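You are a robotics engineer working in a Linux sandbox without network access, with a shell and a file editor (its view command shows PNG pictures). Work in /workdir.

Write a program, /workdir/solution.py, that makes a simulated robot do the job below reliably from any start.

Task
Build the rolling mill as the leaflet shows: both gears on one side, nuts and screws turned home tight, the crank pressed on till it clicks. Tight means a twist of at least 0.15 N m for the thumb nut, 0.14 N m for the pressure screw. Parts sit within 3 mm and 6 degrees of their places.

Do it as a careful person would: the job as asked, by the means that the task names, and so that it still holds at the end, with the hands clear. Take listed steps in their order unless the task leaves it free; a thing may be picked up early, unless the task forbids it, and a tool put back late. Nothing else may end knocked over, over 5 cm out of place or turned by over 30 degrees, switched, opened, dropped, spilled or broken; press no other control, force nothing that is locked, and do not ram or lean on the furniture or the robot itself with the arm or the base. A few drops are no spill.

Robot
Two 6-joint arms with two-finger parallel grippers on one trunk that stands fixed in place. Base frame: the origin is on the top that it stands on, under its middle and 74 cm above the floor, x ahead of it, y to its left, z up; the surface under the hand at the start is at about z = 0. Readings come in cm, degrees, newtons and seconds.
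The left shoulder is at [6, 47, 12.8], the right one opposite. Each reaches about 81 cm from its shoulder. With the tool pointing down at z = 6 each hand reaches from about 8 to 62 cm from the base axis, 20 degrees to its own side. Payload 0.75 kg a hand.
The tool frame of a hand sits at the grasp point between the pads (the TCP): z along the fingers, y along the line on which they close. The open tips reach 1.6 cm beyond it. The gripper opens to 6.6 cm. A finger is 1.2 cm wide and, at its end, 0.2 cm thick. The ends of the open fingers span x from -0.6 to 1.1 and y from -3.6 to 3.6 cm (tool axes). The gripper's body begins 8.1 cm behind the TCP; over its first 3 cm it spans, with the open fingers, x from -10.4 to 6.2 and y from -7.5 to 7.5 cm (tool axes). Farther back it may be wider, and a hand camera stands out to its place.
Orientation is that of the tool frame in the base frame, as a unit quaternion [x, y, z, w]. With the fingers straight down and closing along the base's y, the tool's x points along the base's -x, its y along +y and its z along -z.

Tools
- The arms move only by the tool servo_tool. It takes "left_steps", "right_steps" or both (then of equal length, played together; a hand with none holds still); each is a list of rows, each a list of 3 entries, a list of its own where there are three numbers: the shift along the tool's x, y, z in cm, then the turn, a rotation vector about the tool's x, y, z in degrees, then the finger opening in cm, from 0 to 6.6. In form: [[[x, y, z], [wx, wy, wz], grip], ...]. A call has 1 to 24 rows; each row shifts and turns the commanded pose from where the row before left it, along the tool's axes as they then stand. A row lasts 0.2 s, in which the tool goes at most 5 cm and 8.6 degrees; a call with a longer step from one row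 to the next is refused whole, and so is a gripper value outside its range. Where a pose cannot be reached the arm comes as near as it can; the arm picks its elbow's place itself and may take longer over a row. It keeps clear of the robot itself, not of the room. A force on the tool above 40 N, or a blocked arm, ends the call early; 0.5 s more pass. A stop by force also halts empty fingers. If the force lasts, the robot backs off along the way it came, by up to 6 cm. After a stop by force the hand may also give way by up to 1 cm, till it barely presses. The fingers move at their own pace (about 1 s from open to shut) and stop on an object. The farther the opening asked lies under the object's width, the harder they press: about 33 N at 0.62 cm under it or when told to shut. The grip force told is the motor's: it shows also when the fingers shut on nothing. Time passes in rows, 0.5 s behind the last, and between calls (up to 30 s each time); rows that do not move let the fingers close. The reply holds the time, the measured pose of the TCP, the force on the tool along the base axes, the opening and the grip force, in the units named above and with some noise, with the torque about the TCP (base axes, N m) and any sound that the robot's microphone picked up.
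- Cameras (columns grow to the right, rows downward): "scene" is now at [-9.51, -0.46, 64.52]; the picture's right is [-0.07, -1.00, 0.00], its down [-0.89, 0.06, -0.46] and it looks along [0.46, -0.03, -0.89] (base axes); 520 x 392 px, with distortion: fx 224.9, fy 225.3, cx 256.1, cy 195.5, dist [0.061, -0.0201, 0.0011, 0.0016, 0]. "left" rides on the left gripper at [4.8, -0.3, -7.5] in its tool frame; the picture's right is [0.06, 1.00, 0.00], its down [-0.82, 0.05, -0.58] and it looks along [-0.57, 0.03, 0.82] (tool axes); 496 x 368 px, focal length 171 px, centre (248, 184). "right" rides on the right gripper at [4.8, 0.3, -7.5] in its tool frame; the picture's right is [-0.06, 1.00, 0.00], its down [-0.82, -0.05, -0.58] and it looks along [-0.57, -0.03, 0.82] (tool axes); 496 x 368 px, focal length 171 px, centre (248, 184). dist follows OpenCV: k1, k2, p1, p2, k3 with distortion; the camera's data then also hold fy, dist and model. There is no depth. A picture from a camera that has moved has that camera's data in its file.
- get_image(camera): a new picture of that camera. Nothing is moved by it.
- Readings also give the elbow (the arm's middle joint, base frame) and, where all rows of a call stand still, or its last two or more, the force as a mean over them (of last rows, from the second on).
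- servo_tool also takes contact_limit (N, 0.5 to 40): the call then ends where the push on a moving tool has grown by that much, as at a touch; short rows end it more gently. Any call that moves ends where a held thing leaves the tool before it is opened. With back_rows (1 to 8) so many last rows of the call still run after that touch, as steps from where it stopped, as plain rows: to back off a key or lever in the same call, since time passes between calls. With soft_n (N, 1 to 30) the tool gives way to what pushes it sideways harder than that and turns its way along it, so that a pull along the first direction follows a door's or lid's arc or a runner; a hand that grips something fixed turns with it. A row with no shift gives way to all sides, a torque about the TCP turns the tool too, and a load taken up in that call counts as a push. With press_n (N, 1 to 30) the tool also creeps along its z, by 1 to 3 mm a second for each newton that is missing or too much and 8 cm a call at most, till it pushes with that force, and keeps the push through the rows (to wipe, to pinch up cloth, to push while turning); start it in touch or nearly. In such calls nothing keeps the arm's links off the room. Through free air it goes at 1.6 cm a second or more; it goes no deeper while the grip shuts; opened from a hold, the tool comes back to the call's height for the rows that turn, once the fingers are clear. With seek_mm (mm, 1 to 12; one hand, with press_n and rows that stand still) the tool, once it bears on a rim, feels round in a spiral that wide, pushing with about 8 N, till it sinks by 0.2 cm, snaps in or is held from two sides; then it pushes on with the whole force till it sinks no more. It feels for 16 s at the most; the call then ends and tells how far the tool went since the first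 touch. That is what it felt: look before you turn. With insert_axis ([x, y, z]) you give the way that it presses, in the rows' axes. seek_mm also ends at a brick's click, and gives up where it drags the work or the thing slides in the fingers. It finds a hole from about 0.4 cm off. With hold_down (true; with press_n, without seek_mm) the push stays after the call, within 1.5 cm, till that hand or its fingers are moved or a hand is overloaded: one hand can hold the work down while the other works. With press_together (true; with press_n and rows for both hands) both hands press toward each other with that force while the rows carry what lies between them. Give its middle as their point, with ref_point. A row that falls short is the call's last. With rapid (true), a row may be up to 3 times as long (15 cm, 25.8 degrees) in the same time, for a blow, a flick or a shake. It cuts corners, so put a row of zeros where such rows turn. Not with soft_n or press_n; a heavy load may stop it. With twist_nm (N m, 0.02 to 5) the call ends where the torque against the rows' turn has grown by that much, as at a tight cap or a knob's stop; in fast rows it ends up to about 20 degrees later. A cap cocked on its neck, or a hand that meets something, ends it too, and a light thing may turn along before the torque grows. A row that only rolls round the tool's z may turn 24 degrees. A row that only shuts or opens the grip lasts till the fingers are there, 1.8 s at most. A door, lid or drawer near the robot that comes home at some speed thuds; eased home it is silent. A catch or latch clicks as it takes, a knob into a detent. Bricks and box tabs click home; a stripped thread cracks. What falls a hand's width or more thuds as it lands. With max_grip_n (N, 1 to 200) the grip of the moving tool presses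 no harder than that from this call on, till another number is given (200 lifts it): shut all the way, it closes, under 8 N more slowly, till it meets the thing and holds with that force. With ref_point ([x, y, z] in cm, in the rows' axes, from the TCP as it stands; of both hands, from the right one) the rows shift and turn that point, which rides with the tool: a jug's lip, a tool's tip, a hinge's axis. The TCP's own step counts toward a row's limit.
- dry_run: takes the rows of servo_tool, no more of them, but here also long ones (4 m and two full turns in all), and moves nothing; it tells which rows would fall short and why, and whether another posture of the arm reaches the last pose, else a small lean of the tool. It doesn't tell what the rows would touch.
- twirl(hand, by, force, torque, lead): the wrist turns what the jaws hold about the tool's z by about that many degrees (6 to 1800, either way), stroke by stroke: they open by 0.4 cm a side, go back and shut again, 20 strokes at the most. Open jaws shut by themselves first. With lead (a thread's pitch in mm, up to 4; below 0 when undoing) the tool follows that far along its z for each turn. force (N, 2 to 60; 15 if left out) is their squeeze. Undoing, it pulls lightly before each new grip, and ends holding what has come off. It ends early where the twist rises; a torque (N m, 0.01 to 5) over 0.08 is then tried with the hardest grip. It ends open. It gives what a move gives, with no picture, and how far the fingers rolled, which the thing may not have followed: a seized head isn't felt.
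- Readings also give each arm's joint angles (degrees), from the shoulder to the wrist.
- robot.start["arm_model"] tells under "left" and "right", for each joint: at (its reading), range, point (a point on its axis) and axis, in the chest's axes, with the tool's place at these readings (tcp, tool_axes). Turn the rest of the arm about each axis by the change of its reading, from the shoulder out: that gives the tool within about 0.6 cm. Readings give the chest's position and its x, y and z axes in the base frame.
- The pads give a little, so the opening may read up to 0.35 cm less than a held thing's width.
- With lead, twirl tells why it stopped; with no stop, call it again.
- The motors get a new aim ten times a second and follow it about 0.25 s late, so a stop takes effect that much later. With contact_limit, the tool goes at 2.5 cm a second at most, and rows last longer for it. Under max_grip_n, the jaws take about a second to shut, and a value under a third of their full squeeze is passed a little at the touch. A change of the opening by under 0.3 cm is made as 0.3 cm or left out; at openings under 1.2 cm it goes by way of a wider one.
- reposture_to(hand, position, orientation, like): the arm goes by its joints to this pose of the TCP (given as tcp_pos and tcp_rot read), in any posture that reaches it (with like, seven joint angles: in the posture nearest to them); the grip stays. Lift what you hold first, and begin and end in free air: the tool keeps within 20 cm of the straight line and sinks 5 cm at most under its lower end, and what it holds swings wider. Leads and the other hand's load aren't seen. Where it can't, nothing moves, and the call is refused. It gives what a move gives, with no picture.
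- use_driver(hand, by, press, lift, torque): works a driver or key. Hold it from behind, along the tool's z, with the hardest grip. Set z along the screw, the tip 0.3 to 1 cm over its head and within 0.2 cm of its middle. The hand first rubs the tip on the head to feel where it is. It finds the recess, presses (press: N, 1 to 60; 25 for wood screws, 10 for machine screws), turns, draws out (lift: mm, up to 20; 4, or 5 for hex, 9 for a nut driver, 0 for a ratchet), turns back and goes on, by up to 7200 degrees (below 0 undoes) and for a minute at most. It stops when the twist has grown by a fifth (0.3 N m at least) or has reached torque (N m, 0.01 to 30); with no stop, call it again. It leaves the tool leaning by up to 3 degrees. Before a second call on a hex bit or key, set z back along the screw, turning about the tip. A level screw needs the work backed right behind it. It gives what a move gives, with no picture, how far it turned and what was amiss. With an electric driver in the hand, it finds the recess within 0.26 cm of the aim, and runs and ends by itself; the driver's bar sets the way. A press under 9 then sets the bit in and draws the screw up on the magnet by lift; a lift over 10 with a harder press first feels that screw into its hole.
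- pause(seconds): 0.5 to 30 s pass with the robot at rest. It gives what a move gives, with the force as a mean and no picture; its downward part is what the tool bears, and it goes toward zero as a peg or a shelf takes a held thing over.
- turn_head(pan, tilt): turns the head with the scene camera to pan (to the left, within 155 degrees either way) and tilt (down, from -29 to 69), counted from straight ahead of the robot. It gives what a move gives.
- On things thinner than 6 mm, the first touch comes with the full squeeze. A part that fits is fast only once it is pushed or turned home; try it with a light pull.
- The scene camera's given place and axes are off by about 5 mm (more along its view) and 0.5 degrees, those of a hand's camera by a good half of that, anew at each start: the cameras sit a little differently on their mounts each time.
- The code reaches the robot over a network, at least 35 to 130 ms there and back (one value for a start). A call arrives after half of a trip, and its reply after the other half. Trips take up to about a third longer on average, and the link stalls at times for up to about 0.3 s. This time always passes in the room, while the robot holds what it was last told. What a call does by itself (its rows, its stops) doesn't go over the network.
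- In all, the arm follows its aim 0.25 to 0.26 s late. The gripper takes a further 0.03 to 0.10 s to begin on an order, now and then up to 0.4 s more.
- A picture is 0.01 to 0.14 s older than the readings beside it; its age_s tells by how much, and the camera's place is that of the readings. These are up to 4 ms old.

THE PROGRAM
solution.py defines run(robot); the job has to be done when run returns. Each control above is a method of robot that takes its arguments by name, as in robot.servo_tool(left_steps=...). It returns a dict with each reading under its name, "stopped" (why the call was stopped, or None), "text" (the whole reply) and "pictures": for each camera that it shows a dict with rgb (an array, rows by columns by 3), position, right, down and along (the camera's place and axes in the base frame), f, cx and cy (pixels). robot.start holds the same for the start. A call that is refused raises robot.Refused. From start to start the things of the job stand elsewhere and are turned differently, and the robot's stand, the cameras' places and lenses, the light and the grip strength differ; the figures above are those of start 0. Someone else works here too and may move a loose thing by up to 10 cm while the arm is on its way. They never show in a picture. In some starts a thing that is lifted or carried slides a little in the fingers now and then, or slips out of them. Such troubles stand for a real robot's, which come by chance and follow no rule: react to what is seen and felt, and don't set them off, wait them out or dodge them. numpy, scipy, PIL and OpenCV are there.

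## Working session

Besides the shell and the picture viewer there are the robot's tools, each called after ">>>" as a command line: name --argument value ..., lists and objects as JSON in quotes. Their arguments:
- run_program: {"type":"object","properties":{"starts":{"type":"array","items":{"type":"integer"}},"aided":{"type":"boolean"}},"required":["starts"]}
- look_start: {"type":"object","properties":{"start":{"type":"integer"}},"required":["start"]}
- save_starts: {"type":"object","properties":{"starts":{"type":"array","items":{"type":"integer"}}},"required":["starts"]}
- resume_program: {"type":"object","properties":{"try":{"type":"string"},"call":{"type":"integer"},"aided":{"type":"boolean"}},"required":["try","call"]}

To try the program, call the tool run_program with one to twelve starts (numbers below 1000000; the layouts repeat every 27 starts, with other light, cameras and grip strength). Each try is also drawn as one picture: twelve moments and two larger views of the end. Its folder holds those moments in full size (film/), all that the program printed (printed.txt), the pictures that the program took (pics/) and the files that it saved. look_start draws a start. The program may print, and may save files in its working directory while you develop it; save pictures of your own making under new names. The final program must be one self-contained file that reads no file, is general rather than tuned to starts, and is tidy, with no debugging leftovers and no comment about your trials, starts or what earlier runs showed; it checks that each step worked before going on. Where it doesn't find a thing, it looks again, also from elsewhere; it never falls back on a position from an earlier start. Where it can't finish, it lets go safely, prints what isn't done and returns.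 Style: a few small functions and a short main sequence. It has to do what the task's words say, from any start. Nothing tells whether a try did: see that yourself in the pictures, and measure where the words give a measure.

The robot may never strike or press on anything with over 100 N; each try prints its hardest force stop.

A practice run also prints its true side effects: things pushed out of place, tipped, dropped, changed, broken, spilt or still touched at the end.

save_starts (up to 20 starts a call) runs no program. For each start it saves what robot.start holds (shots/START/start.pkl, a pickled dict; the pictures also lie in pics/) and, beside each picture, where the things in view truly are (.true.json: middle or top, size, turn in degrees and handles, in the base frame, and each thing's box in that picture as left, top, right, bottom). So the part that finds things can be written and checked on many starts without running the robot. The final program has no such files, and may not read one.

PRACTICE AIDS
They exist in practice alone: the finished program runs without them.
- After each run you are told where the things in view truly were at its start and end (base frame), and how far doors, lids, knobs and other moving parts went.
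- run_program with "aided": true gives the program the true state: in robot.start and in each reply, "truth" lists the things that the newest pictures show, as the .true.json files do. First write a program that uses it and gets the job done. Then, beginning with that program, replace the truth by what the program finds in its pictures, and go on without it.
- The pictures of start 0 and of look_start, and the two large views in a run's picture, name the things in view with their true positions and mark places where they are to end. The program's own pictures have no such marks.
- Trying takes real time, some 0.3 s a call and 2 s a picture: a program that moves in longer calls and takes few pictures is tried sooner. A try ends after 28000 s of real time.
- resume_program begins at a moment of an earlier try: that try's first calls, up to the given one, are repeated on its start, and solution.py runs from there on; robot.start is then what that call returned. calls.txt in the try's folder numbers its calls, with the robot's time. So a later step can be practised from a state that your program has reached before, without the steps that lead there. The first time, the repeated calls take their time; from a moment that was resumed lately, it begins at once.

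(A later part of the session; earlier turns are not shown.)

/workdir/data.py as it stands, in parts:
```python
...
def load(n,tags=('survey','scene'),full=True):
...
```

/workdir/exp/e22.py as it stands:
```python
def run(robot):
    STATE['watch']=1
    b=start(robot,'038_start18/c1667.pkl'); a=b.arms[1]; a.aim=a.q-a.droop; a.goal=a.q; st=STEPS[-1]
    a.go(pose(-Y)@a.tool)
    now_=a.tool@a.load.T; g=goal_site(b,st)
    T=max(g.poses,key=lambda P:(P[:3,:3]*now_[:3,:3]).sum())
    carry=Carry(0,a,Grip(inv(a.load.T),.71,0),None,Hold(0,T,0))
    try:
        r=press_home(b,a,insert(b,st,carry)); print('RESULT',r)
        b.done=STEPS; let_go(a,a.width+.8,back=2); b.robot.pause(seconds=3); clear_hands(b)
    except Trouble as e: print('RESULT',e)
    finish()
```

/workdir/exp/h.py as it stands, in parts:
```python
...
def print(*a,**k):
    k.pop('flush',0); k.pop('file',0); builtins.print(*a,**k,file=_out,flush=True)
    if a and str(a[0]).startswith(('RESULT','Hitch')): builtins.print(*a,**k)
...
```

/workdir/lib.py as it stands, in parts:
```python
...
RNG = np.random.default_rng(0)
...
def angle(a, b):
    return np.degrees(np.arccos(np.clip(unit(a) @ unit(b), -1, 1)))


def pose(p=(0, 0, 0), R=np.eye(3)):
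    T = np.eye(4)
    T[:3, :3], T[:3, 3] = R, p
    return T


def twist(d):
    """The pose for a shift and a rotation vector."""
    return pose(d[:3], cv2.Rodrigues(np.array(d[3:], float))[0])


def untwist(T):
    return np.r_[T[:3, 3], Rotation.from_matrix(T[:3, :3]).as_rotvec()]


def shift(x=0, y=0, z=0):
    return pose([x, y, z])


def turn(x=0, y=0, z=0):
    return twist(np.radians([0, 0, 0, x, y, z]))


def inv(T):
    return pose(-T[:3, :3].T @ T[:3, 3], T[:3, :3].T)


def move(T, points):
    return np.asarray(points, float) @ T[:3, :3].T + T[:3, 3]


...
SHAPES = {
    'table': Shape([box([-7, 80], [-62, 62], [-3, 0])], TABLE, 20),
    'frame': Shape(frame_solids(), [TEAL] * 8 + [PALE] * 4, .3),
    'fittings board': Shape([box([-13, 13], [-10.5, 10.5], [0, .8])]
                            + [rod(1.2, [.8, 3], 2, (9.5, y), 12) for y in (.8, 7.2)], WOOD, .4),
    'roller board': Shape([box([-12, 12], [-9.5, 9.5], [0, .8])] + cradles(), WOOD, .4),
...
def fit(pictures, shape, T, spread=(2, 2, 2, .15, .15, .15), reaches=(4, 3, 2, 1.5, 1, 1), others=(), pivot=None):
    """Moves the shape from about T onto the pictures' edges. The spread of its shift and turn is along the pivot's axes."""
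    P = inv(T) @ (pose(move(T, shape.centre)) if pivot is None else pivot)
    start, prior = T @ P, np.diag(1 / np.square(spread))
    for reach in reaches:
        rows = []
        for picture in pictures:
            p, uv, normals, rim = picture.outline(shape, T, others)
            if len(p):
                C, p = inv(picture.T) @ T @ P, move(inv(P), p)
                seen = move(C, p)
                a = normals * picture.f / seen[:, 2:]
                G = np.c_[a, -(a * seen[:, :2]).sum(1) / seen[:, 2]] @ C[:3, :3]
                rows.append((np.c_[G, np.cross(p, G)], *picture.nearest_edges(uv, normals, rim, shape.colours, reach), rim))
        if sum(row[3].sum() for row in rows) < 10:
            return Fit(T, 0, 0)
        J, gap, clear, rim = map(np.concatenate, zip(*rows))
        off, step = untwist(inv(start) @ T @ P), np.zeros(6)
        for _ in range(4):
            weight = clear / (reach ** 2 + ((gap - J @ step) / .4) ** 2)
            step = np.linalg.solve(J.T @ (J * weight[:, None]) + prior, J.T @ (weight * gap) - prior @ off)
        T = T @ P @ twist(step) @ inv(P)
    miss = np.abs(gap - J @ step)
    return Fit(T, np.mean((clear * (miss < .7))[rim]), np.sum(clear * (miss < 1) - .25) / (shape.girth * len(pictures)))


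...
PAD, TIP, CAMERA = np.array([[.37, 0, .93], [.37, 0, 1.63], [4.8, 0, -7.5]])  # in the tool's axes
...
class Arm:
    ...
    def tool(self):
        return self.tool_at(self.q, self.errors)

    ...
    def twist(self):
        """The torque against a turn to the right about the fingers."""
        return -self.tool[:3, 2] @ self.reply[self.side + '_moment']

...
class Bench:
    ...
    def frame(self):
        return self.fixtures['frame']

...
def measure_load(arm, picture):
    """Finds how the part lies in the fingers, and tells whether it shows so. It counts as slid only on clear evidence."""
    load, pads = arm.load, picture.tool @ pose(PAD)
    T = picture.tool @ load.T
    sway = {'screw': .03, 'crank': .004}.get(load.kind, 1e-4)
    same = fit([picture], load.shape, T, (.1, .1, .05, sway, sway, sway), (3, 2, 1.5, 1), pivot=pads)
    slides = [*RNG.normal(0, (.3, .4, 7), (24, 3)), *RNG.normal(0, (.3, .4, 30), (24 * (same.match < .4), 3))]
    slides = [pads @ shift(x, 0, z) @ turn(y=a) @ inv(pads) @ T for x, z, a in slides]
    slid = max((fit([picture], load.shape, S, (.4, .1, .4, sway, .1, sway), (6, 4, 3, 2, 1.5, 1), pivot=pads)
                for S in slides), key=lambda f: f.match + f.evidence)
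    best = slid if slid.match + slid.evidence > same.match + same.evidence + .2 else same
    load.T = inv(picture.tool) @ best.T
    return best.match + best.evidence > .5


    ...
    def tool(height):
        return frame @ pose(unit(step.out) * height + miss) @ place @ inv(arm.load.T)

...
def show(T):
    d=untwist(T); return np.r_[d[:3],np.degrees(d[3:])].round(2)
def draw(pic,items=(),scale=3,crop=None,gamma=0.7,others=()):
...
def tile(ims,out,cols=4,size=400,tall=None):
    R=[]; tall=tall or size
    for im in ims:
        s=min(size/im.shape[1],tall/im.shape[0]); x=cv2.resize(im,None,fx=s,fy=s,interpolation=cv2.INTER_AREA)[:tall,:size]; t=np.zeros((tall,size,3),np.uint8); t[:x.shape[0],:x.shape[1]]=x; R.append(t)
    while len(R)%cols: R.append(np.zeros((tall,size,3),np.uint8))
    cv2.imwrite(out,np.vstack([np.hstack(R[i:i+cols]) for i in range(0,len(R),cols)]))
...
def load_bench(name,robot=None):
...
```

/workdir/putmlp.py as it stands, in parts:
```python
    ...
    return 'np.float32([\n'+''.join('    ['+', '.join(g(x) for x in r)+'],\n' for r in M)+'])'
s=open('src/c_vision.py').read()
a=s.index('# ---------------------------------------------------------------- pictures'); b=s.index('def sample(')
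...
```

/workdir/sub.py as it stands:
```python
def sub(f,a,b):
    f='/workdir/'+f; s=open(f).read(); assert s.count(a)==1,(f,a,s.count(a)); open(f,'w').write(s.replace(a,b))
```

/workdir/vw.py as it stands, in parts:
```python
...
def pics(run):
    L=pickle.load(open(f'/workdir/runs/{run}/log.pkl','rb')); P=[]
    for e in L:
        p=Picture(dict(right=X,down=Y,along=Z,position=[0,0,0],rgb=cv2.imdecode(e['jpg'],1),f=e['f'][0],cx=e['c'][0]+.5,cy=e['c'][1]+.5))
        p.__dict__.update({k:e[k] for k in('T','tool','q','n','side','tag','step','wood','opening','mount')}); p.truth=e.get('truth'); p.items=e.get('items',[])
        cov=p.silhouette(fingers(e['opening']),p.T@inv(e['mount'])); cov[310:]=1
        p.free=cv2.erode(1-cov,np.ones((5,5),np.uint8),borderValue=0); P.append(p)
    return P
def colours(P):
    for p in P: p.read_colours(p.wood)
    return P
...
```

```bash
cd /workdir; export OMP_NUM_THREADS=1; cat > t49.py <<'E'
from vw import *
ims=[]; S=SHAPES['crank']
for r in ('043_start18','038_start18','038_start10','038_start5','038_start8','038_start15','038_start17'):
    for p in pics(r):
        it=[T for k,T in p.items if k=='crank']
        if it and p.tag in('load','sight'):
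            colours([p]); T=it[0]; pads=p.tool@pose(PAD); o=[]
            t=p.truth; t=t['things'] if isinstance(t,dict) else t; t=[x for x in t if x['name']=='mill crank']
            for sway in (.004,.03,.1):
                f=fit([p],S,T,(.2,.1,.2,sway,.05,sway),(4,3,2,1.5,1,1),pivot=pads); o.append(f'| {f.match:.2f} {f.evidence:.2f} {move(f.T,S.centre)} {angle(f.T[:3,2],Z):.1f}')
            print(r,p.n,*o,t and (t[0]['centre'],t[0]['tilt']))
            if r=='043_start18' or p.n in(1346,1465): ims.append(draw(p,[('crank',f.T)],5,True))
tile(ims,'v/a.png',2,900,480)
E
python3 t49.py
```

```text
043_start18 1671 | 0.66 0.24 [ 20.39 -10.09   8.44] 89.8 | 0.65 0.29 [ 20.4  -10.07   8.44] 89.7 | 0.66 0.29 [ 20.4  -10.07   8.44] 89.8 ([20.3, -10.2, 8.2], 87)
043_start18 1678 | 0.61 0.22 [ 20.47 -10.03   7.87] 89.8 | 0.63 0.23 [ 20.47 -10.06   7.88] 89.3 | 0.65 0.23 [ 20.47 -10.06   7.88] 89.2 ([20.5, -10.1, 7.6], 88)
043_start18 1689 | 0.18 -0.01 [ 20.65 -10.85   7.87] 90.7 | 0.21 0.00 [ 20.63 -10.84   7.84] 91.1 | 0.20 -0.00 [ 20.64 -10.85   7.84] 90.9 ([20.3, -10.3, 7.6], 88)
043_start18 1697 | 0.00 0.00 [-200.49  354.27  -52.79] 82.3 | 0.00 0.00 [ 405.3  -670.35  115.81] 82.3 | 0.00 0.00 [  655.91 -1022.91   180.28] 82.4 ([20.6, -10.2, 7.7], 88)
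038_start18 1277 | 0.63 0.21 [ 21.4  -29.28   5.93] 90.2 | 0.61 0.24 [ 21.41 -29.27   5.93] 90.8 | 0.62 0.24 [ 21.41 -29.25   5.93] 91.5 ([21.5, -29.3, 5.8], 90)
038_start18 1282 | 0.69 0.26 [ 19.9  -10.37   6.9 ] 91.1 | 0.70 0.26 [ 19.9  -10.35   6.9 ] 91.5 | 0.71 0.26 [ 19.89 -10.35   6.89] 91.7 ([19.8, -10.4, 6.7], 90)
038_start18 1339 | 0.58 0.19 [ 34.54 -18.67   4.87] 89.6 | 0.63 0.19 [ 34.59 -18.66   4.88] 90.3 | 0.59 0.20 [ 34.61 -18.65   4.88] 90.7 ([34.5, -18.6, 4.7], 89)
038_start18 1346 | 0.57 0.20 [ 20.39 -10.21   8.3 ] 90.2 | 0.64 0.20 [ 20.42 -10.14   8.3 ] 91.0 | 0.65 0.20 [ 20.44 -10.12   8.3 ] 91.4 ([20.4, -10.2, 8.1], 90)
038_start18 1357 | 0.60 0.21 [20.3  -9.94  7.76] 90.8 | 0.59 0.21 [20.33 -9.89  7.77] 91.7 | 0.63 0.21 [20.34 -9.87  7.76] 91.9 ([20.3, -10.0, 7.6], 90)
038_start18 1367 | 0.58 0.18 [ 20.58 -10.01   7.83] 90.1 | 0.65 0.21 [20.62 -9.96  7.83] 90.9 | 0.64 0.21 [20.63 -9.95  7.83] 91.2 ([20.5, -10.0, 7.7], 89)
038_start18 1458 | 0.55 0.18 [ 35.47 -19.56   4.87] 90.1 | 0.62 0.19 [ 35.53 -19.54   4.87] 91.1 | 0.65 0.21 [ 35.55 -19.53   4.88] 91.4 ([35.5, -19.5, 4.7], 90)
038_start18 1465 | 0.59 0.20 [ 20.51 -10.22   8.12] 90.0 | 0.66 0.22 [ 20.54 -10.16   8.12] 90.6 | 0.66 0.21 [ 20.55 -10.13   8.12] 91.0 ([20.5, -10.2, 8.0], 90)
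038_start18 1557 | 0.67 0.21 [ 35.8  -19.96   4.98] 91.3 | 0.68 0.21 [ 35.82 -19.95   4.98] 91.6 | 0.68 0.21 [ 35.83 -19.95   4.98] 91.7 ([35.7, -19.9, 4.6], 89)
038_start18 1562 | 0.67 0.20 [ 20.58 -10.17   8.07] 90.1 | 0.64 0.20 [ 20.59 -10.16   8.08] 90.2 | 0.65 0.21 [ 20.59 -10.16   8.07] 90.3 ([20.5, -10.2, 7.8], 88)
038_start18 1569 | 0.63 0.21 [20.44 -9.98  7.96] 90.4 | 0.64 0.21 [20.44 -9.97  7.96] 90.6 | 0.62 0.21 [20.44 -9.97  7.96] 90.6 ([20.3, -10.1, 7.7], 89)
038_start18 1579 | 0.67 0.22 [ 20.4  -10.02   7.78] 90.2 | 0.64 0.21 [ 20.4  -10.02   7.78] 90.4 | 0.63 0.21 [ 20.4  -10.01   7.77] 90.5 ([20.3, -10.1, 7.5], 88)
038_start18 1586 | 0.60 0.20 [ 20.47 -10.08   8.02] 90.3 | 0.59 0.19 [ 20.47 -10.07   8.02] 90.4 | 0.60 0.19 [ 20.47 -10.07   8.01] 90.4 ([20.4, -10.2, 7.7], 88)
038_start18 1596 | 0.61 0.19 [ 20.36 -10.02   8.03] 90.1 | 0.62 0.24 [ 20.37 -10.01   8.03] 90.3 | 0.62 0.24 [ 20.37 -10.01   8.03] 90.3 ([20.3, -10.1, 7.8], 88)
038_start18 1609 | 0.61 0.21 [ 20.25 -10.04   7.87] 90.0 | 0.62 0.21 [ 20.25 -10.04   7.86] 90.0 | 0.62 0.21 [ 20.25 -10.04   7.86] 90.0 ([20.1, -10.2, 7.6], 88)
038_start18 1618 | 0.59 0.20 [ 20.69 -10.06   7.84] 89.8 | 0.62 0.21 [ 20.69 -10.06   7.84] 89.8 | 0.60 0.25 [ 20.69 -10.05   7.84] 90.0 ([20.6, -10.2, 7.6], 88)
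038_start18 1628 | 0.57 0.19 [ 20.21 -10.02   8.01] 89.6 | 0.56 0.20 [ 20.21 -10.03   8.01] 89.4 | 0.57 0.20 [ 20.21 -10.03   8.01] 89.4 ([20.1, -10.1, 7.7], 88)
038_start18 1639 | 0.60 0.21 [ 20.72 -10.     7.93] 90.6 | 0.61 0.21 [ 20.72 -10.     7.93] 90.5 | 0.61 0.22 [ 20.72 -10.     7.93] 90.5 ([20.6, -10.1, 7.6], 88)
038_start18 1652 | 0.58 0.20 [ 20.1  -10.06   8.06] 89.6 | 0.59 0.19 [ 20.1  -10.06   8.05] 89.7 | 0.58 0.19 [ 20.1  -10.06   8.05] 89.7 ([20.0, -10.2, 7.8], 87)
038_start10 1035 | 0.73 0.29 [ 19.93 -30.84   6.08] 89.9 | 0.72 0.29 [ 19.93 -30.84   6.08] 89.8 | 0.74 0.29 [ 19.93 -30.84   6.08] 89.9 ([19.9, -31.2, 6.0], 90)
038_start10 1038 | 0.78 0.30 [20.69 -9.78  7.9 ] 90.4 | 0.78 0.30 [20.69 -9.78  7.9 ] 90.5 | 0.76 0.30 [20.69 -9.78  7.89] 90.6 ([20.6, -10.2, 7.8], 90)
038_start10 1123 | 0.73 0.30 [ 33.92 -11.33   5.13] 89.5 | 0.75 0.29 [ 33.92 -11.34   5.14] 89.3 | 0.73 0.29 [ 33.92 -11.34   5.14] 89.2 ([33.9, -11.6, 4.9], 90)
038_start10 1169 | 0.78 0.30 [23.83 -8.41  5.66] 89.8 | 0.79 0.29 [23.83 -8.41  5.66] 89.8 | 0.79 0.29 [23.83 -8.41  5.66] 89.7 ([23.7, -8.7, 5.5], 90)
038_start10 1174 | 0.76 0.30 [20.37 -9.97  7.88] 90.7 | 0.74 0.30 [20.37 -9.97  7.87] 90.9 | 0.75 0.31 [20.36 -9.97  7.86] 91.1 ([20.3, -10.3, 7.7], 90)
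038_start10 1259 | 0.74 0.29 [ 33.82 -11.14   5.09] 89.4 | 0.75 0.29 [ 33.82 -11.14   5.09] 89.3 | 0.76 0.29 [ 33.82 -11.14   5.1 ] 89.3 ([33.8, -11.5, 4.9], 90)
038_start10 1264 | 0.78 0.31 [ 20.55 -10.03   7.83] 90.3 | 0.77 0.31 [ 20.54 -10.03   7.82] 90.5 | 0.81 0.30 [ 20.54 -10.03   7.82] 90.7 ([20.5, -10.4, 7.7], 90)
038_start5 1208 | 0.69 0.24 [ 21.41 -29.37   6.08] 89.5 | 0.69 0.24 [ 21.42 -29.37   6.09] 89.2 | 0.66 0.23 [ 21.42 -29.37   6.09] 89.2 ([21.4, -29.3, 6.0], 90)
038_start5 1211 | 0.69 0.24 [ 20.56 -10.31   7.78] 89.3 | 0.68 0.24 [ 20.56 -10.32   7.8 ] 89.0 | 0.65 0.25 [ 20.57 -10.33   7.84] 88.2 ([20.6, -10.3, 7.7], 90)
038_start8 1222 | 0.73 0.29 [ 19.12 -30.7    6.06] 90.4 | 0.72 0.29 [ 19.12 -30.7    6.05] 90.5 | 0.73 0.29 [ 19.12 -30.7    6.05] 90.5 ([19.2, -30.8, 6.0], 90)
038_start8 1225 | 0.81 0.32 [ 20.47 -10.22   7.8 ] 90.1 | 0.81 0.32 [ 20.47 -10.22   7.8 ] 90.2 | 0.81 0.32 [ 20.47 -10.22   7.8 ] 90.2 ([20.6, -10.3, 7.7], 90)
038_start8 1311 | 0.81 0.31 [31.24 -9.78  4.94] 89.4 | 0.81 0.31 [31.24 -9.78  4.94] 89.5 | 0.81 0.31 [31.24 -9.78  4.94] 89.5 ([31.3, -9.9, 4.8], 89)
038_start8 1316 | 0.81 0.31 [ 20.33 -10.3    7.76] 90.2 | 0.81 0.31 [ 20.33 -10.3    7.76] 90.2 | 0.81 0.31 [ 20.32 -10.3    7.75] 90.3 ([20.4, -10.4, 7.7], 90)
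038_start15 1106 | 0.65 0.22 [ 21.67 -29.22   6.26] 89.5 | 0.65 0.22 [ 21.68 -29.22   6.27] 89.3 | 0.64 0.21 [ 21.67 -29.23   6.31] 88.3 ([21.5, -29.2, 6.1], 90)
038_start15 1109 | 0.67 0.24 [ 20.62 -10.24   7.85] 89.7 | 0.68 0.24 [ 20.62 -10.25   7.85] 89.5 | 0.69 0.24 [ 20.63 -10.26   7.9 ] 88.4 ([20.5, -10.3, 7.7], 91)
038_start17 1090 | 0.71 0.22 [ 21.57 -29.45   5.97] 90.1 | 0.71 0.22 [ 21.58 -29.46   5.98] 89.9 | 0.67 0.23 [ 21.58 -29.47   6.04] 88.6 ([21.6, -29.2, 5.9], 90)
038_start17 1093 | 0.70 0.24 [ 20.38 -10.41   7.98] 89.2 | 0.69 0.24 [ 20.39 -10.42   8.01] 88.7 | 0.68 0.23 [ 20.4  -10.43   8.04] 87.7 ([20.4, -10.2, 7.9], 90)
038_start17 1183 | 0.76 0.25 [ 35.4  -33.69   5.16] 89.5 | 0.78 0.26 [ 35.4  -33.7    5.18] 89.0 | 0.72 0.26 [ 35.39 -33.71   5.24] 87.8 ([35.4, -33.6, 5.1], 90)
038_start17 1188 | 0.73 0.25 [ 20.49 -10.58   7.73] 88.9 | 0.70 0.25 [ 20.49 -10.59   7.75] 88.4 | 0.69 0.25 [ 20.5  -10.59   7.77] 87.7 ([20.5, -10.4, 7.6], 90)
```

View /workdir/v/a.png

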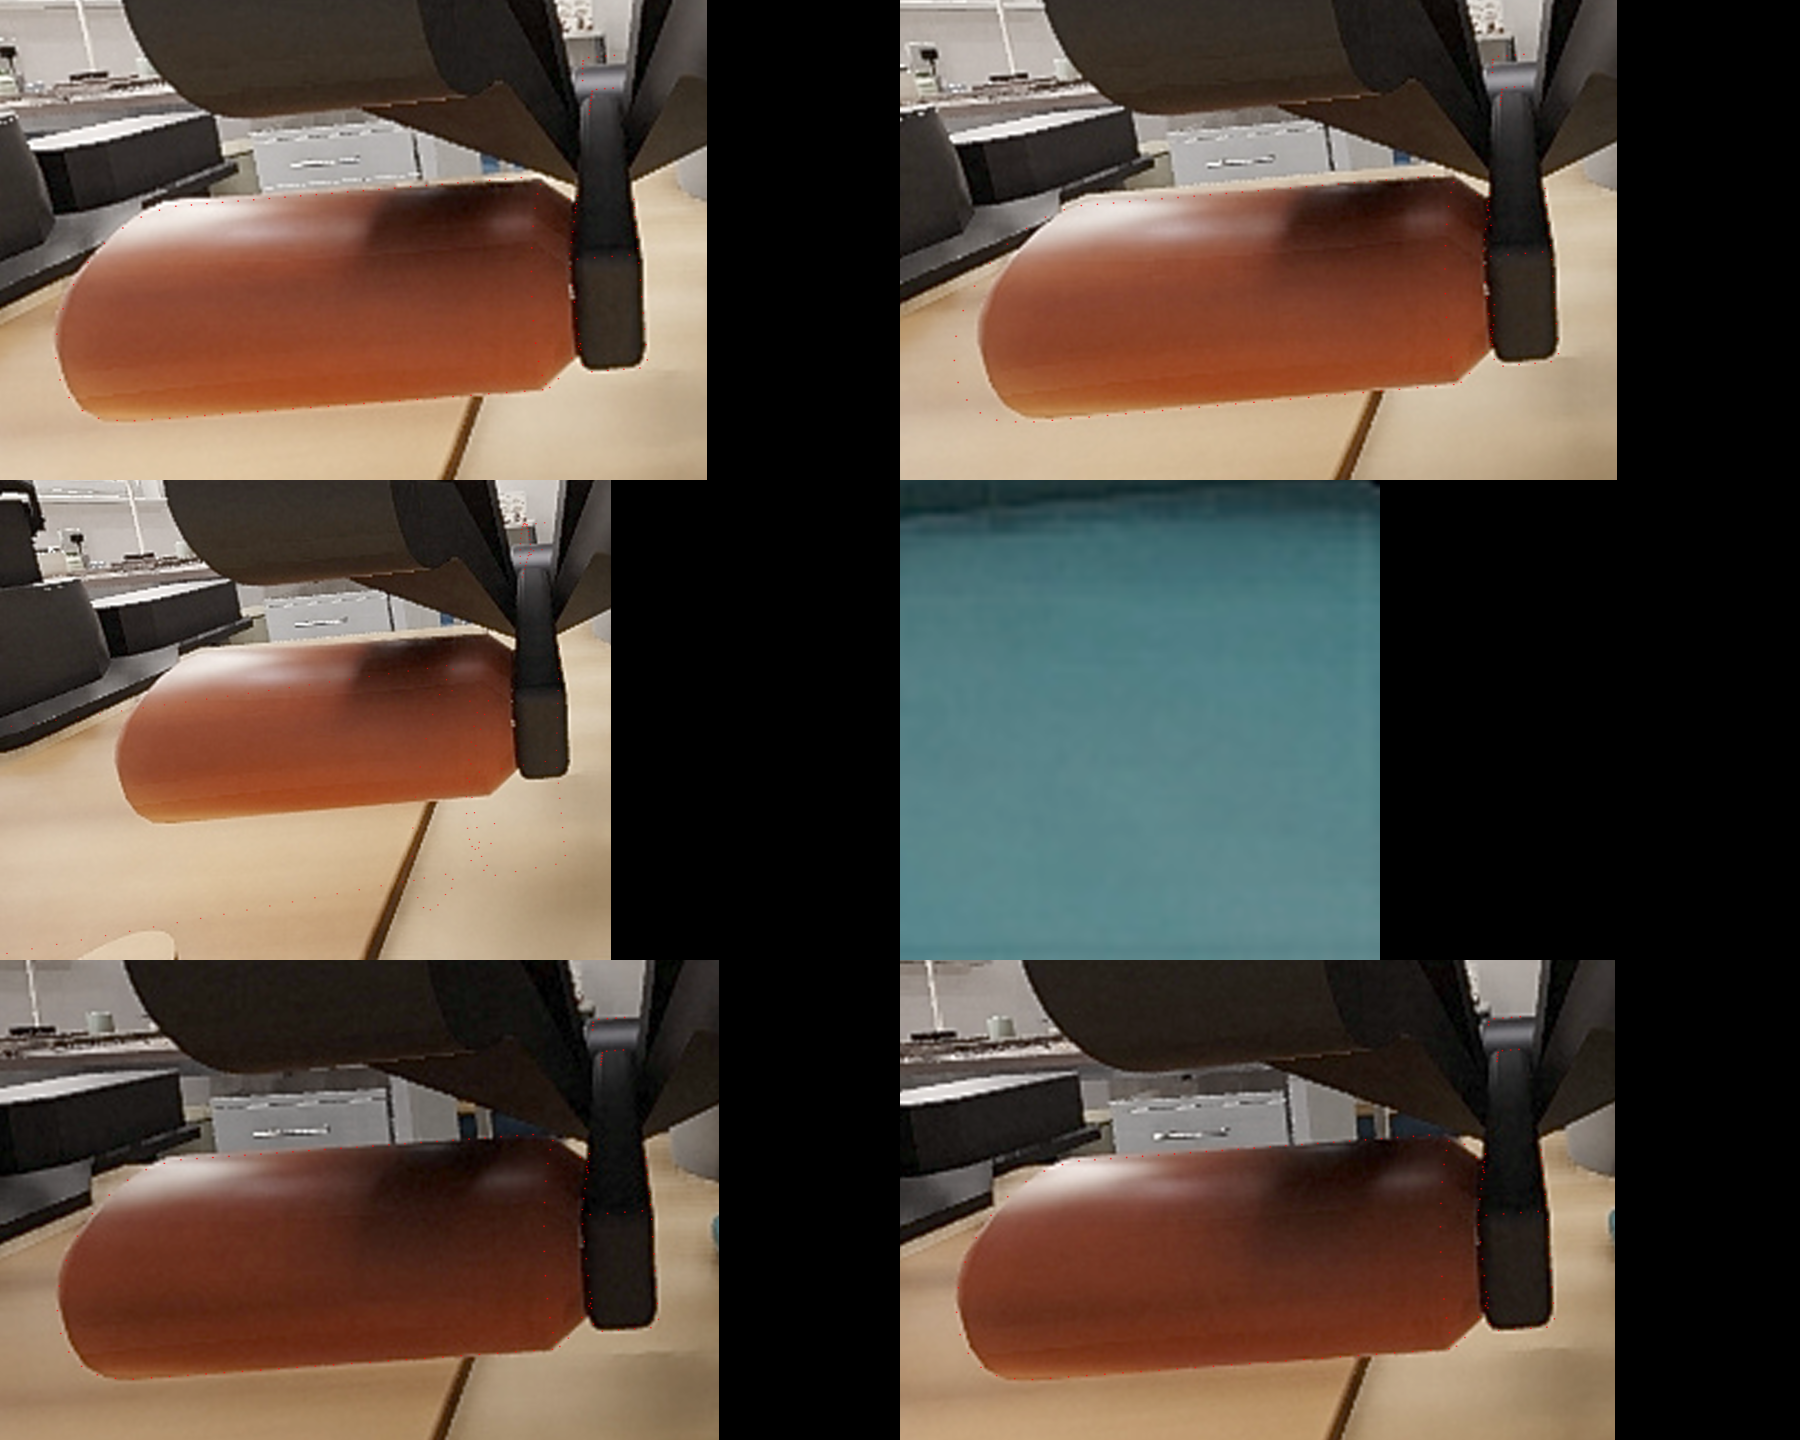

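```bash
cd /workdir; export OMP_NUM_THREADS=1 OPENBLAS_NUM_THREADS=1; python3 - <<'E'
from lib import *
b=load_bench('runs/038_start18/c1667.pkl'); R=b.arms[1].load.T[:3,:3]; print('%.1e'%abs(R@R.T-np.eye(3)).max()); R=b.frame.T[:3,:3]; print('%.1e'%abs(R@R.T-np.eye(3)).max())
E
cat > ed.py <<'E'
from sub import sub
sub('src/c_vision.py',"""    P = inv(T) @ (pose(move(T, shape.centre)) if pivot is None else pivot)
""","""    T = twist(untwist(T))  # keeps rounding errors from growing over many fits
    P = inv(T) @ (pose(move(T, shape.centre)) if pivot is None else twist(untwist(pivot)))
""")
sub('src/h_skills.py',"sway = {'screw': .03, 'crank': .004}.get(load.kind, 1e-4)","sway = {'screw': .03, 'crank': .01}.get(load.kind, 1e-4)")
E
python3 ed.py; ./build.sh exp/h.py exp/e22.py
```

```text
6.7e-05
1.6e-13
```

>>> resume_program --try "038_start18" --call 1564 --aided true

```text
start 18: the program ran to its end; ended at 3085 s after 114 calls; force stops 0; side effects: mill crank is still touched; picture: runs/044_start18/film.png
truly, at the start (base frame, cm): bronze bearing middle [5.8, -15.1, 2.5], turned 40.0 degrees; bronze bearing middle [5.0, -23.0, 2.5], turned -90.0 degrees; bronze bearing middle [13.4, -35.2, 2.1], turned -66.0 degrees; bronze bearing middle [11.8, -16.2, 2.5], turned -90.0 degrees; pressure block middle [11.8, -23.0, 1.9], turned -90.0 degrees; pressure block middle [3.3, -30.2, 1.9], turned 83.0 degrees; drive roller middle [7.6, 22.1, 2.9], turned -46.0 degrees; top roller middle [13.0, 25.8, 2.9], turned -48.0 degrees; mill bridge middle [20.1, 33.9, 1.7], turned 59.0 degrees; thumb nut middle [15.1, -11.6, 1.0], turned 19.0 degrees; pressure screw middle [24.0, -13.5, 2.3], turned 106.0 degrees; thumb nut middle [19.9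, -23.1, 1.5], turned -93.0 degrees; pressure screw middle [39.2, -27.9, 1.5], turned 46.0 degrees; mill crank middle [21.5, -29.2, 2.0], turned 0.0 degrees; roller board middle [15.1, 26.1, 1.6], turned -64.0 degrees; fittings board middle [14.5, -23.0, 1.5], turned -90.0 degrees
truly, at the end (base frame, cm): bronze bearing middle [17.5, -2.4, 8.7], turned -89.0 degrees; bronze bearing middle [17.5, 6.5, 12.2], turned -90.0 degrees; bronze bearing middle [17.5, 6.5, 8.7], turned 90.0 degrees; pressure block middle [17.5, -2.4, 14.0], turned -89.0 degrees; pressure block middle [17.4, 6.5, 14.0], turned -90.0 degrees; drive roller middle [17.5, 1.9, 8.6], turned -179.0 degrees; top roller middle [17.5, 2.7, 12.0], turned -83.0 degrees; mill bridge middle [17.6, 2.0, 16.5], turned 90.0 degrees; thumb nut middle [14.9, 6.4, 17.7], turned -22.0 degrees; pressure screw middle [17.6, -2.4, 18.1], turned 112.0 degrees; thumb nut middle [20.1, -2.3, 17.7], turned -110.0 degrees; pressure screw middle [17.5, 6.4, 18.1], turned -120.0 degrees; mill crank middle [20.4, -10.1, 8.0], turned 3.0 degrees; mill frame middle [17.5, 2.1, 8.9], turned -90.0 degrees; fittings board middle [14.5, -23.0, 1.5], turned -90.0 degrees; roller board middle [15.2, 26.1, 1.6], turned -64.0 degrees
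RESULT the crank does not go in
```

```bash
cd /workdir; cut -c1-200 runs/044_start18/log.txt
```

```text
   load [1671 t2925 cpu1] moved [ 0.01  0.01 -0.01 -0.15 -0.24  0.23] est [ 20.44 -10.07   8.51] tilt 89.8 TRUE [20.3, -10.2, 8.2] 87 2.0
   sight [1671 t2925 cpu2] top [-0.13  0.13  0.08  0.   -0.02  0.15]
   aimed [1679 t2940 cpu2] [-0.05  0.   -0.  ]
     push [1680 t2941 cpu2] [-0.   -1.35  0.  ] [ 0.02 -1.52 -0.02] [-4.9, -9.3, -1.5]
     push [1681 t2942 cpu2] [-0.  -0.7  0. ] [ 0.04 -1.44 -0.06] [-8.2, -19.3, 0.6]
     push [1682 t2943 cpu2] [-0.  -2.4  0. ] [ 0.09 -2.38 -0.35] [5.3, 7.8, -3.9]
   load [1684 t2944 cpu2] moved [ 0.01 -0.01 -0.    0.19  0.26  0.07] est [20.45 -9.97  7.86] tilt 90.4 TRUE [20.3, -10.1, 7.6] 88 3.0
   sight [1684 t2944 cpu3] top [-0.15  0.1   0.07  0.02 -0.03  0.01]
   aimed [1690 t2956 cpu3] [-0.03 -0.05  0.01]
     push [1691 t2957 cpu3] [-0.   -1.35  0.  ] [-0.06 -1.42 -0.02] [-5.4, -9.4, -0.2]
     push [1692 t2958 cpu3] [-0.  -0.7  0. ] [-0.04 -1.39 -0.03] [-7.3, -19.4, 2.0]
     push [1693 t2959 cpu3] [-0.  -2.4  0. ] [ 0.16 -2.47 -0.26] [5.1, 8.5, -2.8]
   load [1695 t2960 cpu4] moved [-0.01  0.    0.01  0.11  0.06  0.  ] est [ 20.35 -10.11   7.82] tilt 90.0 TRUE [20.3, -10.2, 7.5] 88 3.0
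   sight [1695 t2960 cpu5] top [-0.12  0.09  0.09  0.   -0.03  0.25]
   aimed [1703 t2976 cpu5] [-0.02  0.1   0.02]
     push [1704 t2976 cpu5] [-0.02 -1.35 -0.11] [ 0.02 -1.43 -0.13] [-4.4, -9.1, 0.1]
     push [1705 t2977 cpu5] [-0.02 -0.7  -0.11] [ 0.04 -1.42 -0.14] [-7.8, -18.7, 0.3]
     push [1706 t2978 cpu5] [-0.02 -2.4  -0.11] [ 0.07 -2.29 -0.52] [5.9, 7.8, -2.3]
   load [1708 t2979 cpu5] moved [-0.   -0.01  0.    0.01  0.01  0.12] est [ 20.38 -10.01   7.81] tilt 89.8 TRUE [20.3, -10.1, 7.5] 88 3.0
   sight [1708 t2979 cpu6] top [-0.13  0.12  0.09  0.04 -0.02  0.23]
   aimed [1717 t2997 cpu6] [-0.03 -0.    0.01]
     push [1718 t2998 cpu6] [ 0.02 -1.35  0.11] [ 0.11 -1.44  0.21] [-5.4, -7.3, -1.1]
     push [1719 t2999 cpu6] [ 0.02 -0.7   0.11] [ 0.13 -1.42  0.2 ] [-7.5, -20.2, 0.7]
     push [1720 t3000 cpu6] [ 0.02 -2.4   0.11] [ 0.17 -2.41  0.01] [5.4, 7.8, -3.4]
   load [1722 t3000 cpu6] moved [-0.   -0.01  0.   -0.02  0.04  0.11] est [20.47 -9.97  8.09] tilt 89.8 TRUE [20.4, -10.1, 7.8] 88 3.0
   sight [1722 t3000 cpu8] top [-0.14  0.12  0.08  0.05 -0.03  0.06]
   aimed [1725 t3007 cpu8] [0.02 0.02 0.02]
     push [1726 t3008 cpu8] [ 0.08 -1.35 -0.01] [ 0.12 -1.48  0.01] [-4.7, -10.2, 0.1]
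     push [1727 t3009 cpu8] [ 0.08 -0.7  -0.01] [ 0.14 -1.46 -0.02] [-6.4, -19.5, 3.0]
     push [1728 t3010 cpu8] [ 0.08 -2.4  -0.01] [ 0.21 -2.4  -0.22] [5.5, 8.3, -2.9]
   load [1730 t3011 cpu8] moved [-0.01 -0.02  0.    0.03 -0.06  0.02] est [ 20.35 -10.03   7.92] tilt 90.0 TRUE [20.3, -10.1, 7.6] 88 2.0
   sight [1730 t3011 cpu9] top [-0.13  0.1   0.09  0.03 -0.02  0.22]
   aimed [1738 t3026 cpu9] [-0.01  0.07  0.01]
     push [1739 t3027 cpu9] [-0.08 -1.35  0.01] [-0.12 -1.43  0.05] [-5.3, -9.2, -1.1]
     push [1740 t3028 cpu9] [-0.08 -0.7   0.01] [-0.09 -1.41  0.03] [-7.7, -20.5, 1.5]
     push [1741 t3029 cpu9] [-0.08 -2.4   0.01] [-0.09 -2.29 -0.3 ] [5.8, 6.3, -2.6]
   load [1743 t3030 cpu9] moved [ 0.01 -0.02 -0.01 -0.06 -0.11  0.16] est [20.38 -9.98  7.74] tilt 89.9 TRUE [20.3, -10.1, 7.5] 88 3.0
   sight [1743 t3030 cpu10] top [-0.1   0.1   0.07  0.03 -0.02  0.04]
   aimed [1748 t3040 cpu10] [ 0.03 -0.11  0.01]
     push [1749 t3041 cpu10] [-0.04 -1.35 -0.22] [-0.16 -1.42 -0.14] [-4.3, -6.9, -1.0]
     push [1750 t3042 cpu10] [-0.04 -0.7  -0.22] [-0.15 -1.39 -0.16] [-8.1, -19.8, 2.4]
     push [1751 t3043 cpu10] [-0.04 -2.4  -0.22] [-0.01 -2.36 -0.4 ] [4.8, 7.1, -2.5]
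   load [1753 t3044 cpu10] moved [-0.    0.01 -0.    0.09  0.02  0.03] est [ 20.38 -10.19   8.09] tilt 89.7 TRUE [20.3, -10.3, 7.8] 87 3.0
   sight [1753 t3044 cpu12] top [-0.15  0.08  0.07  0.02 -0.03  0.17]
   aimed [1756 t3051 cpu12] [ 0.02  0.   -0.02]
     push [1757 t3052 cpu12] [ 0.04 -1.35  0.22] [ 0.07 -1.38  0.22] [-2.7, -6.9, -0.7]
     push [1758 t3053 cpu12] [ 0.04 -0.7   0.22] [ 0.07 -1.37  0.21] [-8.4, -18.1, 0.0]
     push [1759 t3054 cpu12] [ 0.04 -2.4   0.22] [ 0.15 -2.56  0.02] [5.3, 7.1, -2.0]
   load [1761 t3054 cpu12] moved [-0.   -0.01 -0.   -0.08 -0.04 -0.02] est [ 20.44 -10.21   7.63] tilt 89.6 TRUE [20.3, -10.3, 7.4] 87 3.0
   sight [1761 t3054 cpu13] top [-0.12  0.1   0.07  0.02 -0.06  0.1 ]
   aimed [1769 t3070 cpu13] [ 0.04 -0.03  0.03]
     push [1770 t3071 cpu13] [-0.06 -1.35 -0.34] [-0.02 -1.42 -0.41] [-4.2, -8.4, -0.6]
     push [1771 t3072 cpu13] [-0.06 -0.7  -0.34] [-0.   -1.42 -0.43] [-8.4, -21.6, 0.3]
     push [1772 t3073 cpu13] [-0.06 -2.4  -0.34] [ 0.03 -2.28 -0.62] [6.1, 7.8, -2.7]
   load [1774 t3074 cpu13] moved [-0.   -0.    0.01 -0.    0.07  0.07] est [ 20.36 -10.02   8.13] tilt 89.7 TRUE [20.3, -10.1, 7.9] 87 3.0
   sight [1774 t3074 cpu14] top [-0.13  0.1   0.07  0.06 -0.03  0.27]
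   aimed [1778 t3082 cpu14] [ 0.02  0.   -0.  ]
     push [1779 t3083 cpu14] [ 0.06 -1.35  0.34] [ 0.15 -1.4   0.27] [-4.3, -7.7, -0.6]
     push [1780 t3084 cpu14] [ 0.06 -0.7   0.34] [ 0.16 -1.39  0.27] [-8.2, -19.4, 0.3]
     push [1781 t3085 cpu14] [ 0.06 -2.4   0.34] [ 0.15 -2.44  0.07] [5.4, 8.8, -3.6]
   TROUBLE in insert [1781 t3085 cpu14] the crank does not go in
RESULT the crank does not go in
```

```bash
cd /workdir; export OMP_NUM_THREADS=1; cat > t50.py <<'E'
from vw import *
ims=[]; S=SHAPES['crank']
for r,ns in (('044_start18',(1671,1695,1774)),('038_start18',(1346,1557)),('038_start10',(1038,)),('038_start17',(1188,))):
    for p in pics(r):
        it=[T for k,T in p.items if k=='crank']
        if it and p.n in ns:
            colours([p]); T=twist(untwist(it[0])); pads=p.tool@pose(PAD); o=[]
            t=p.truth; t=t['things'] if isinstance(t,dict) else t; t=[x for x in t if x['name']=='mill crank']
            print(r,p.n,t and (t[0]['centre'],t[0]['tilt'],t[0]['yaw']),'in hand',show(inv(pads)@T))
            F=[]
            for k in range(60):
                x,z,a,b=RNG.normal(0,(.2,.2,3,3))
                f=fit([p],S,pads@shift(x,0,z)@turn(b,a,0)@inv(pads)@T,(.3,.05,.3,.05,.05,.005),(4,3,2,1.5,1,1),pivot=pads); F.append(f)
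            F.sort(key=lambda f:-f.match-f.evidence)
            for f in F[:20:3]: print(f'   {f.match:.2f} {f.evidence:.2f} {move(f.T,S.centre)} {angle(f.T[:3,2],Z):.1f} yaw {np.degrees(np.arctan2(f.T[1,0],f.T[0,0])):.1f} hub {f.T[:3,3]}')
            ims.append(draw(p,[('crank',F[0].T)],3,True))
tile(ims,'v/a.png',2,800,400)
E
python3 t50.py
```

```text
044_start18 1671 ([20.3, -10.2, 8.2], 87, 2.0) in hand [ -1.78  -1.67   0.85 -83.35  28.49  29.92]
   0.69 0.29 [ 20.41 -10.08   8.35] 89.8 yaw 0.1 hub [17.43 -6.46  8.66]
   0.69 0.27 [ 20.43 -10.07   8.44] 89.9 yaw -0.1 hub [17.47 -6.44  8.84]
   0.68 0.27 [ 20.43 -10.07   8.44] 89.8 yaw -0.1 hub [17.47 -6.44  8.85]
   0.67 0.27 [ 20.43 -10.07   8.44] 89.9 yaw -0.2 hub [17.47 -6.43  8.86]
   0.66 0.28 [ 20.49 -10.06   8.67] 89.8 yaw -0.2 hub [17.57 -6.42  9.3 ]
   0.66 0.26 [ 20.43 -10.07   8.44] 89.9 yaw -0.1 hub [17.47 -6.44  8.85]
   0.66 0.26 [ 20.43 -10.07   8.44] 89.8 yaw -0.1 hub [17.46 -6.44  8.85]
044_start18 1695 ([20.3, -10.2, 7.5], 88, 3.0) in hand [ -1.77  -1.66   0.86 -83.15  28.85  29.67]
   0.67 0.27 [ 20.32 -10.1    7.75] 90.4 yaw -0.1 hub [17.37 -6.47  8.25]
   0.68 0.23 [ 20.29 -10.13   7.65] 90.0 yaw 0.2 hub [17.31 -6.51  8.05]
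   0.67 0.24 [ 20.4  -10.09   7.98] 90.2 yaw -0.2 hub [17.5  -6.45  8.69]
   0.62 0.28 [ 20.38 -10.09   7.91] 90.3 yaw -0.3 hub [17.47 -6.45  8.55]
   0.62 0.27 [ 20.38 -10.1    7.9 ] 90.2 yaw -0.2 hub [17.45 -6.47  8.53]
   0.66 0.23 [ 20.33 -10.12   7.76] 90.0 yaw 0.1 hub [17.36 -6.5   8.25]
   0.61 0.28 [ 20.38 -10.1    7.91] 90.2 yaw -0.2 hub [17.45 -6.46  8.54]
044_start18 1774 ([20.3, -10.1, 7.9], 87, 3.0) in hand [ -1.73  -1.67   0.92 -83.06  29.14  30.1 ]
   0.65 0.31 [ 20.4  -10.     8.24] 89.9 yaw -0.1 hub [17.46 -6.37  8.86]
   0.64 0.29 [ 20.36 -10.01   8.1 ] 89.9 yaw 0.1 hub [17.39 -6.4   8.57]
   0.64 0.27 [ 20.35 -10.01   8.03] 89.9 yaw 0.1 hub [17.36 -6.4   8.42]
   0.66 0.24 [ 20.38 -10.02   8.24] 89.5 yaw 0.3 hub [17.42 -6.41  8.84]
   0.64 0.24 [ 20.39 -10.01   8.24] 89.7 yaw 0.1 hub [17.44 -6.39  8.84]
   0.64 0.23 [ 20.34 -10.03   8.12] 89.5 yaw 0.3 hub [17.36 -6.42  8.61]
   0.65 0.23 [ 20.34 -10.03   8.02] 89.7 yaw 0.3 hub [17.34 -6.42  8.4 ]
038_start18 1346 ([20.4, -10.2, 8.1], 90, 0.0) in hand [ -1.7   -1.44   1.38 -86.    31.06  30.95]
   0.64 0.21 [ 20.45 -10.15   8.44] 91.2 yaw -1.4 hub [17.62 -6.45  9.13]
   0.62 0.21 [ 20.42 -10.17   8.3 ] 90.9 yaw -1.2 hub [17.54 -6.48  8.84]
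   0.62 0.21 [ 20.4  -10.17   8.3 ] 90.7 yaw -1.0 hub [17.51 -6.5   8.84]
   0.62 0.20 [ 20.4  -10.17   8.3 ] 90.8 yaw -1.1 hub [17.52 -6.49  8.84]
   0.61 0.20 [ 20.41 -10.16   8.29] 90.9 yaw -1.2 hub [17.53 -6.48  8.84]
   0.61 0.20 [ 20.44 -10.17   8.43] 90.9 yaw -1.1 hub [17.59 -6.48  9.11]
   0.60 0.21 [ 20.41 -10.18   8.3 ] 90.6 yaw -1.0 hub [17.52 -6.5   8.84]
038_start18 1557 ([35.7, -19.9, 4.6], 89, -44.0) in hand [ -1.78  -1.58   0.99 -84.39  29.19  29.61]
   0.69 0.22 [ 35.81 -19.95   4.98] 91.5 yaw -46.0 hub [ 36.33 -15.28   5.18]
   0.67 0.23 [ 35.8  -19.95   4.84] 91.6 yaw -46.1 hub [ 36.33 -15.27   4.92]
   0.68 0.22 [ 35.81 -19.95   4.98] 91.6 yaw -46.1 hub [ 36.35 -15.28   5.19]
   0.68 0.22 [ 35.81 -19.95   4.98] 91.4 yaw -46.0 hub [ 36.33 -15.28   5.18]
   0.68 0.22 [ 35.81 -19.95   4.99] 91.6 yaw -46.1 hub [ 36.35 -15.28   5.2 ]
   0.68 0.22 [ 35.81 -19.95   4.98] 91.6 yaw -46.1 hub [ 36.34 -15.28   5.18]
   0.68 0.21 [ 35.8  -19.96   4.98] 91.3 yaw -45.9 hub [ 36.32 -15.29   5.18]
038_start10 1038 ([20.6, -10.2, 7.8], 90, 0.0) in hand [   1.99    1.53    0.98   27.84  111.21 -112.01]
   0.80 0.31 [20.69 -9.78  7.88] 90.6 yaw 0.2 hub [17.85 -6.16  8.88]
   0.79 0.31 [20.69 -9.78  7.88] 90.6 yaw 0.2 hub [17.85 -6.16  8.88]
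   0.79 0.32 [20.69 -9.78  7.88] 90.5 yaw 0.2 hub [17.84 -6.17  8.86]
   0.79 0.31 [20.69 -9.78  7.88] 90.5 yaw 0.2 hub [17.85 -6.16  8.87]
   0.78 0.31 [20.69 -9.78  7.89] 90.6 yaw 0.2 hub [17.83 -6.16  8.85]
   0.79 0.30 [20.69 -9.78  7.91] 90.4 yaw 0.3 hub [17.82 -6.17  8.83]
   0.78 0.30 [20.68 -9.78  7.9 ] 90.6 yaw 0.2 hub [17.82 -6.16  8.83]
038_start17 1188 ([20.5, -10.4, 7.6], 90, 0.0) in hand [   2.08    1.38    1.01   29.22  111.07 -109.82]
   0.75 0.25 [ 20.48 -10.58   7.73] 89.1 yaw -0.2 hub [17.57 -6.94  8.41]
   0.74 0.25 [ 20.48 -10.58   7.73] 89.0 yaw -0.2 hub [17.57 -6.94  8.41]
   0.73 0.25 [ 20.49 -10.58   7.76] 88.9 yaw -0.1 hub [17.56 -6.95  8.41]
   0.73 0.24 [ 20.48 -10.58   7.75] 88.9 yaw -0.2 hub [17.56 -6.94  8.4 ]
   0.73 0.25 [ 20.48 -10.58   7.74] 89.0 yaw -0.2 hub [17.57 -6.94  8.41]
   0.71 0.25 [ 20.49 -10.58   7.7 ] 89.1 yaw -0.3 hub [17.61 -6.94  8.45]
   0.71 0.24 [ 20.49 -10.58   7.72] 88.8 yaw -0.2 hub [17.58 -6.95  8.42]
```

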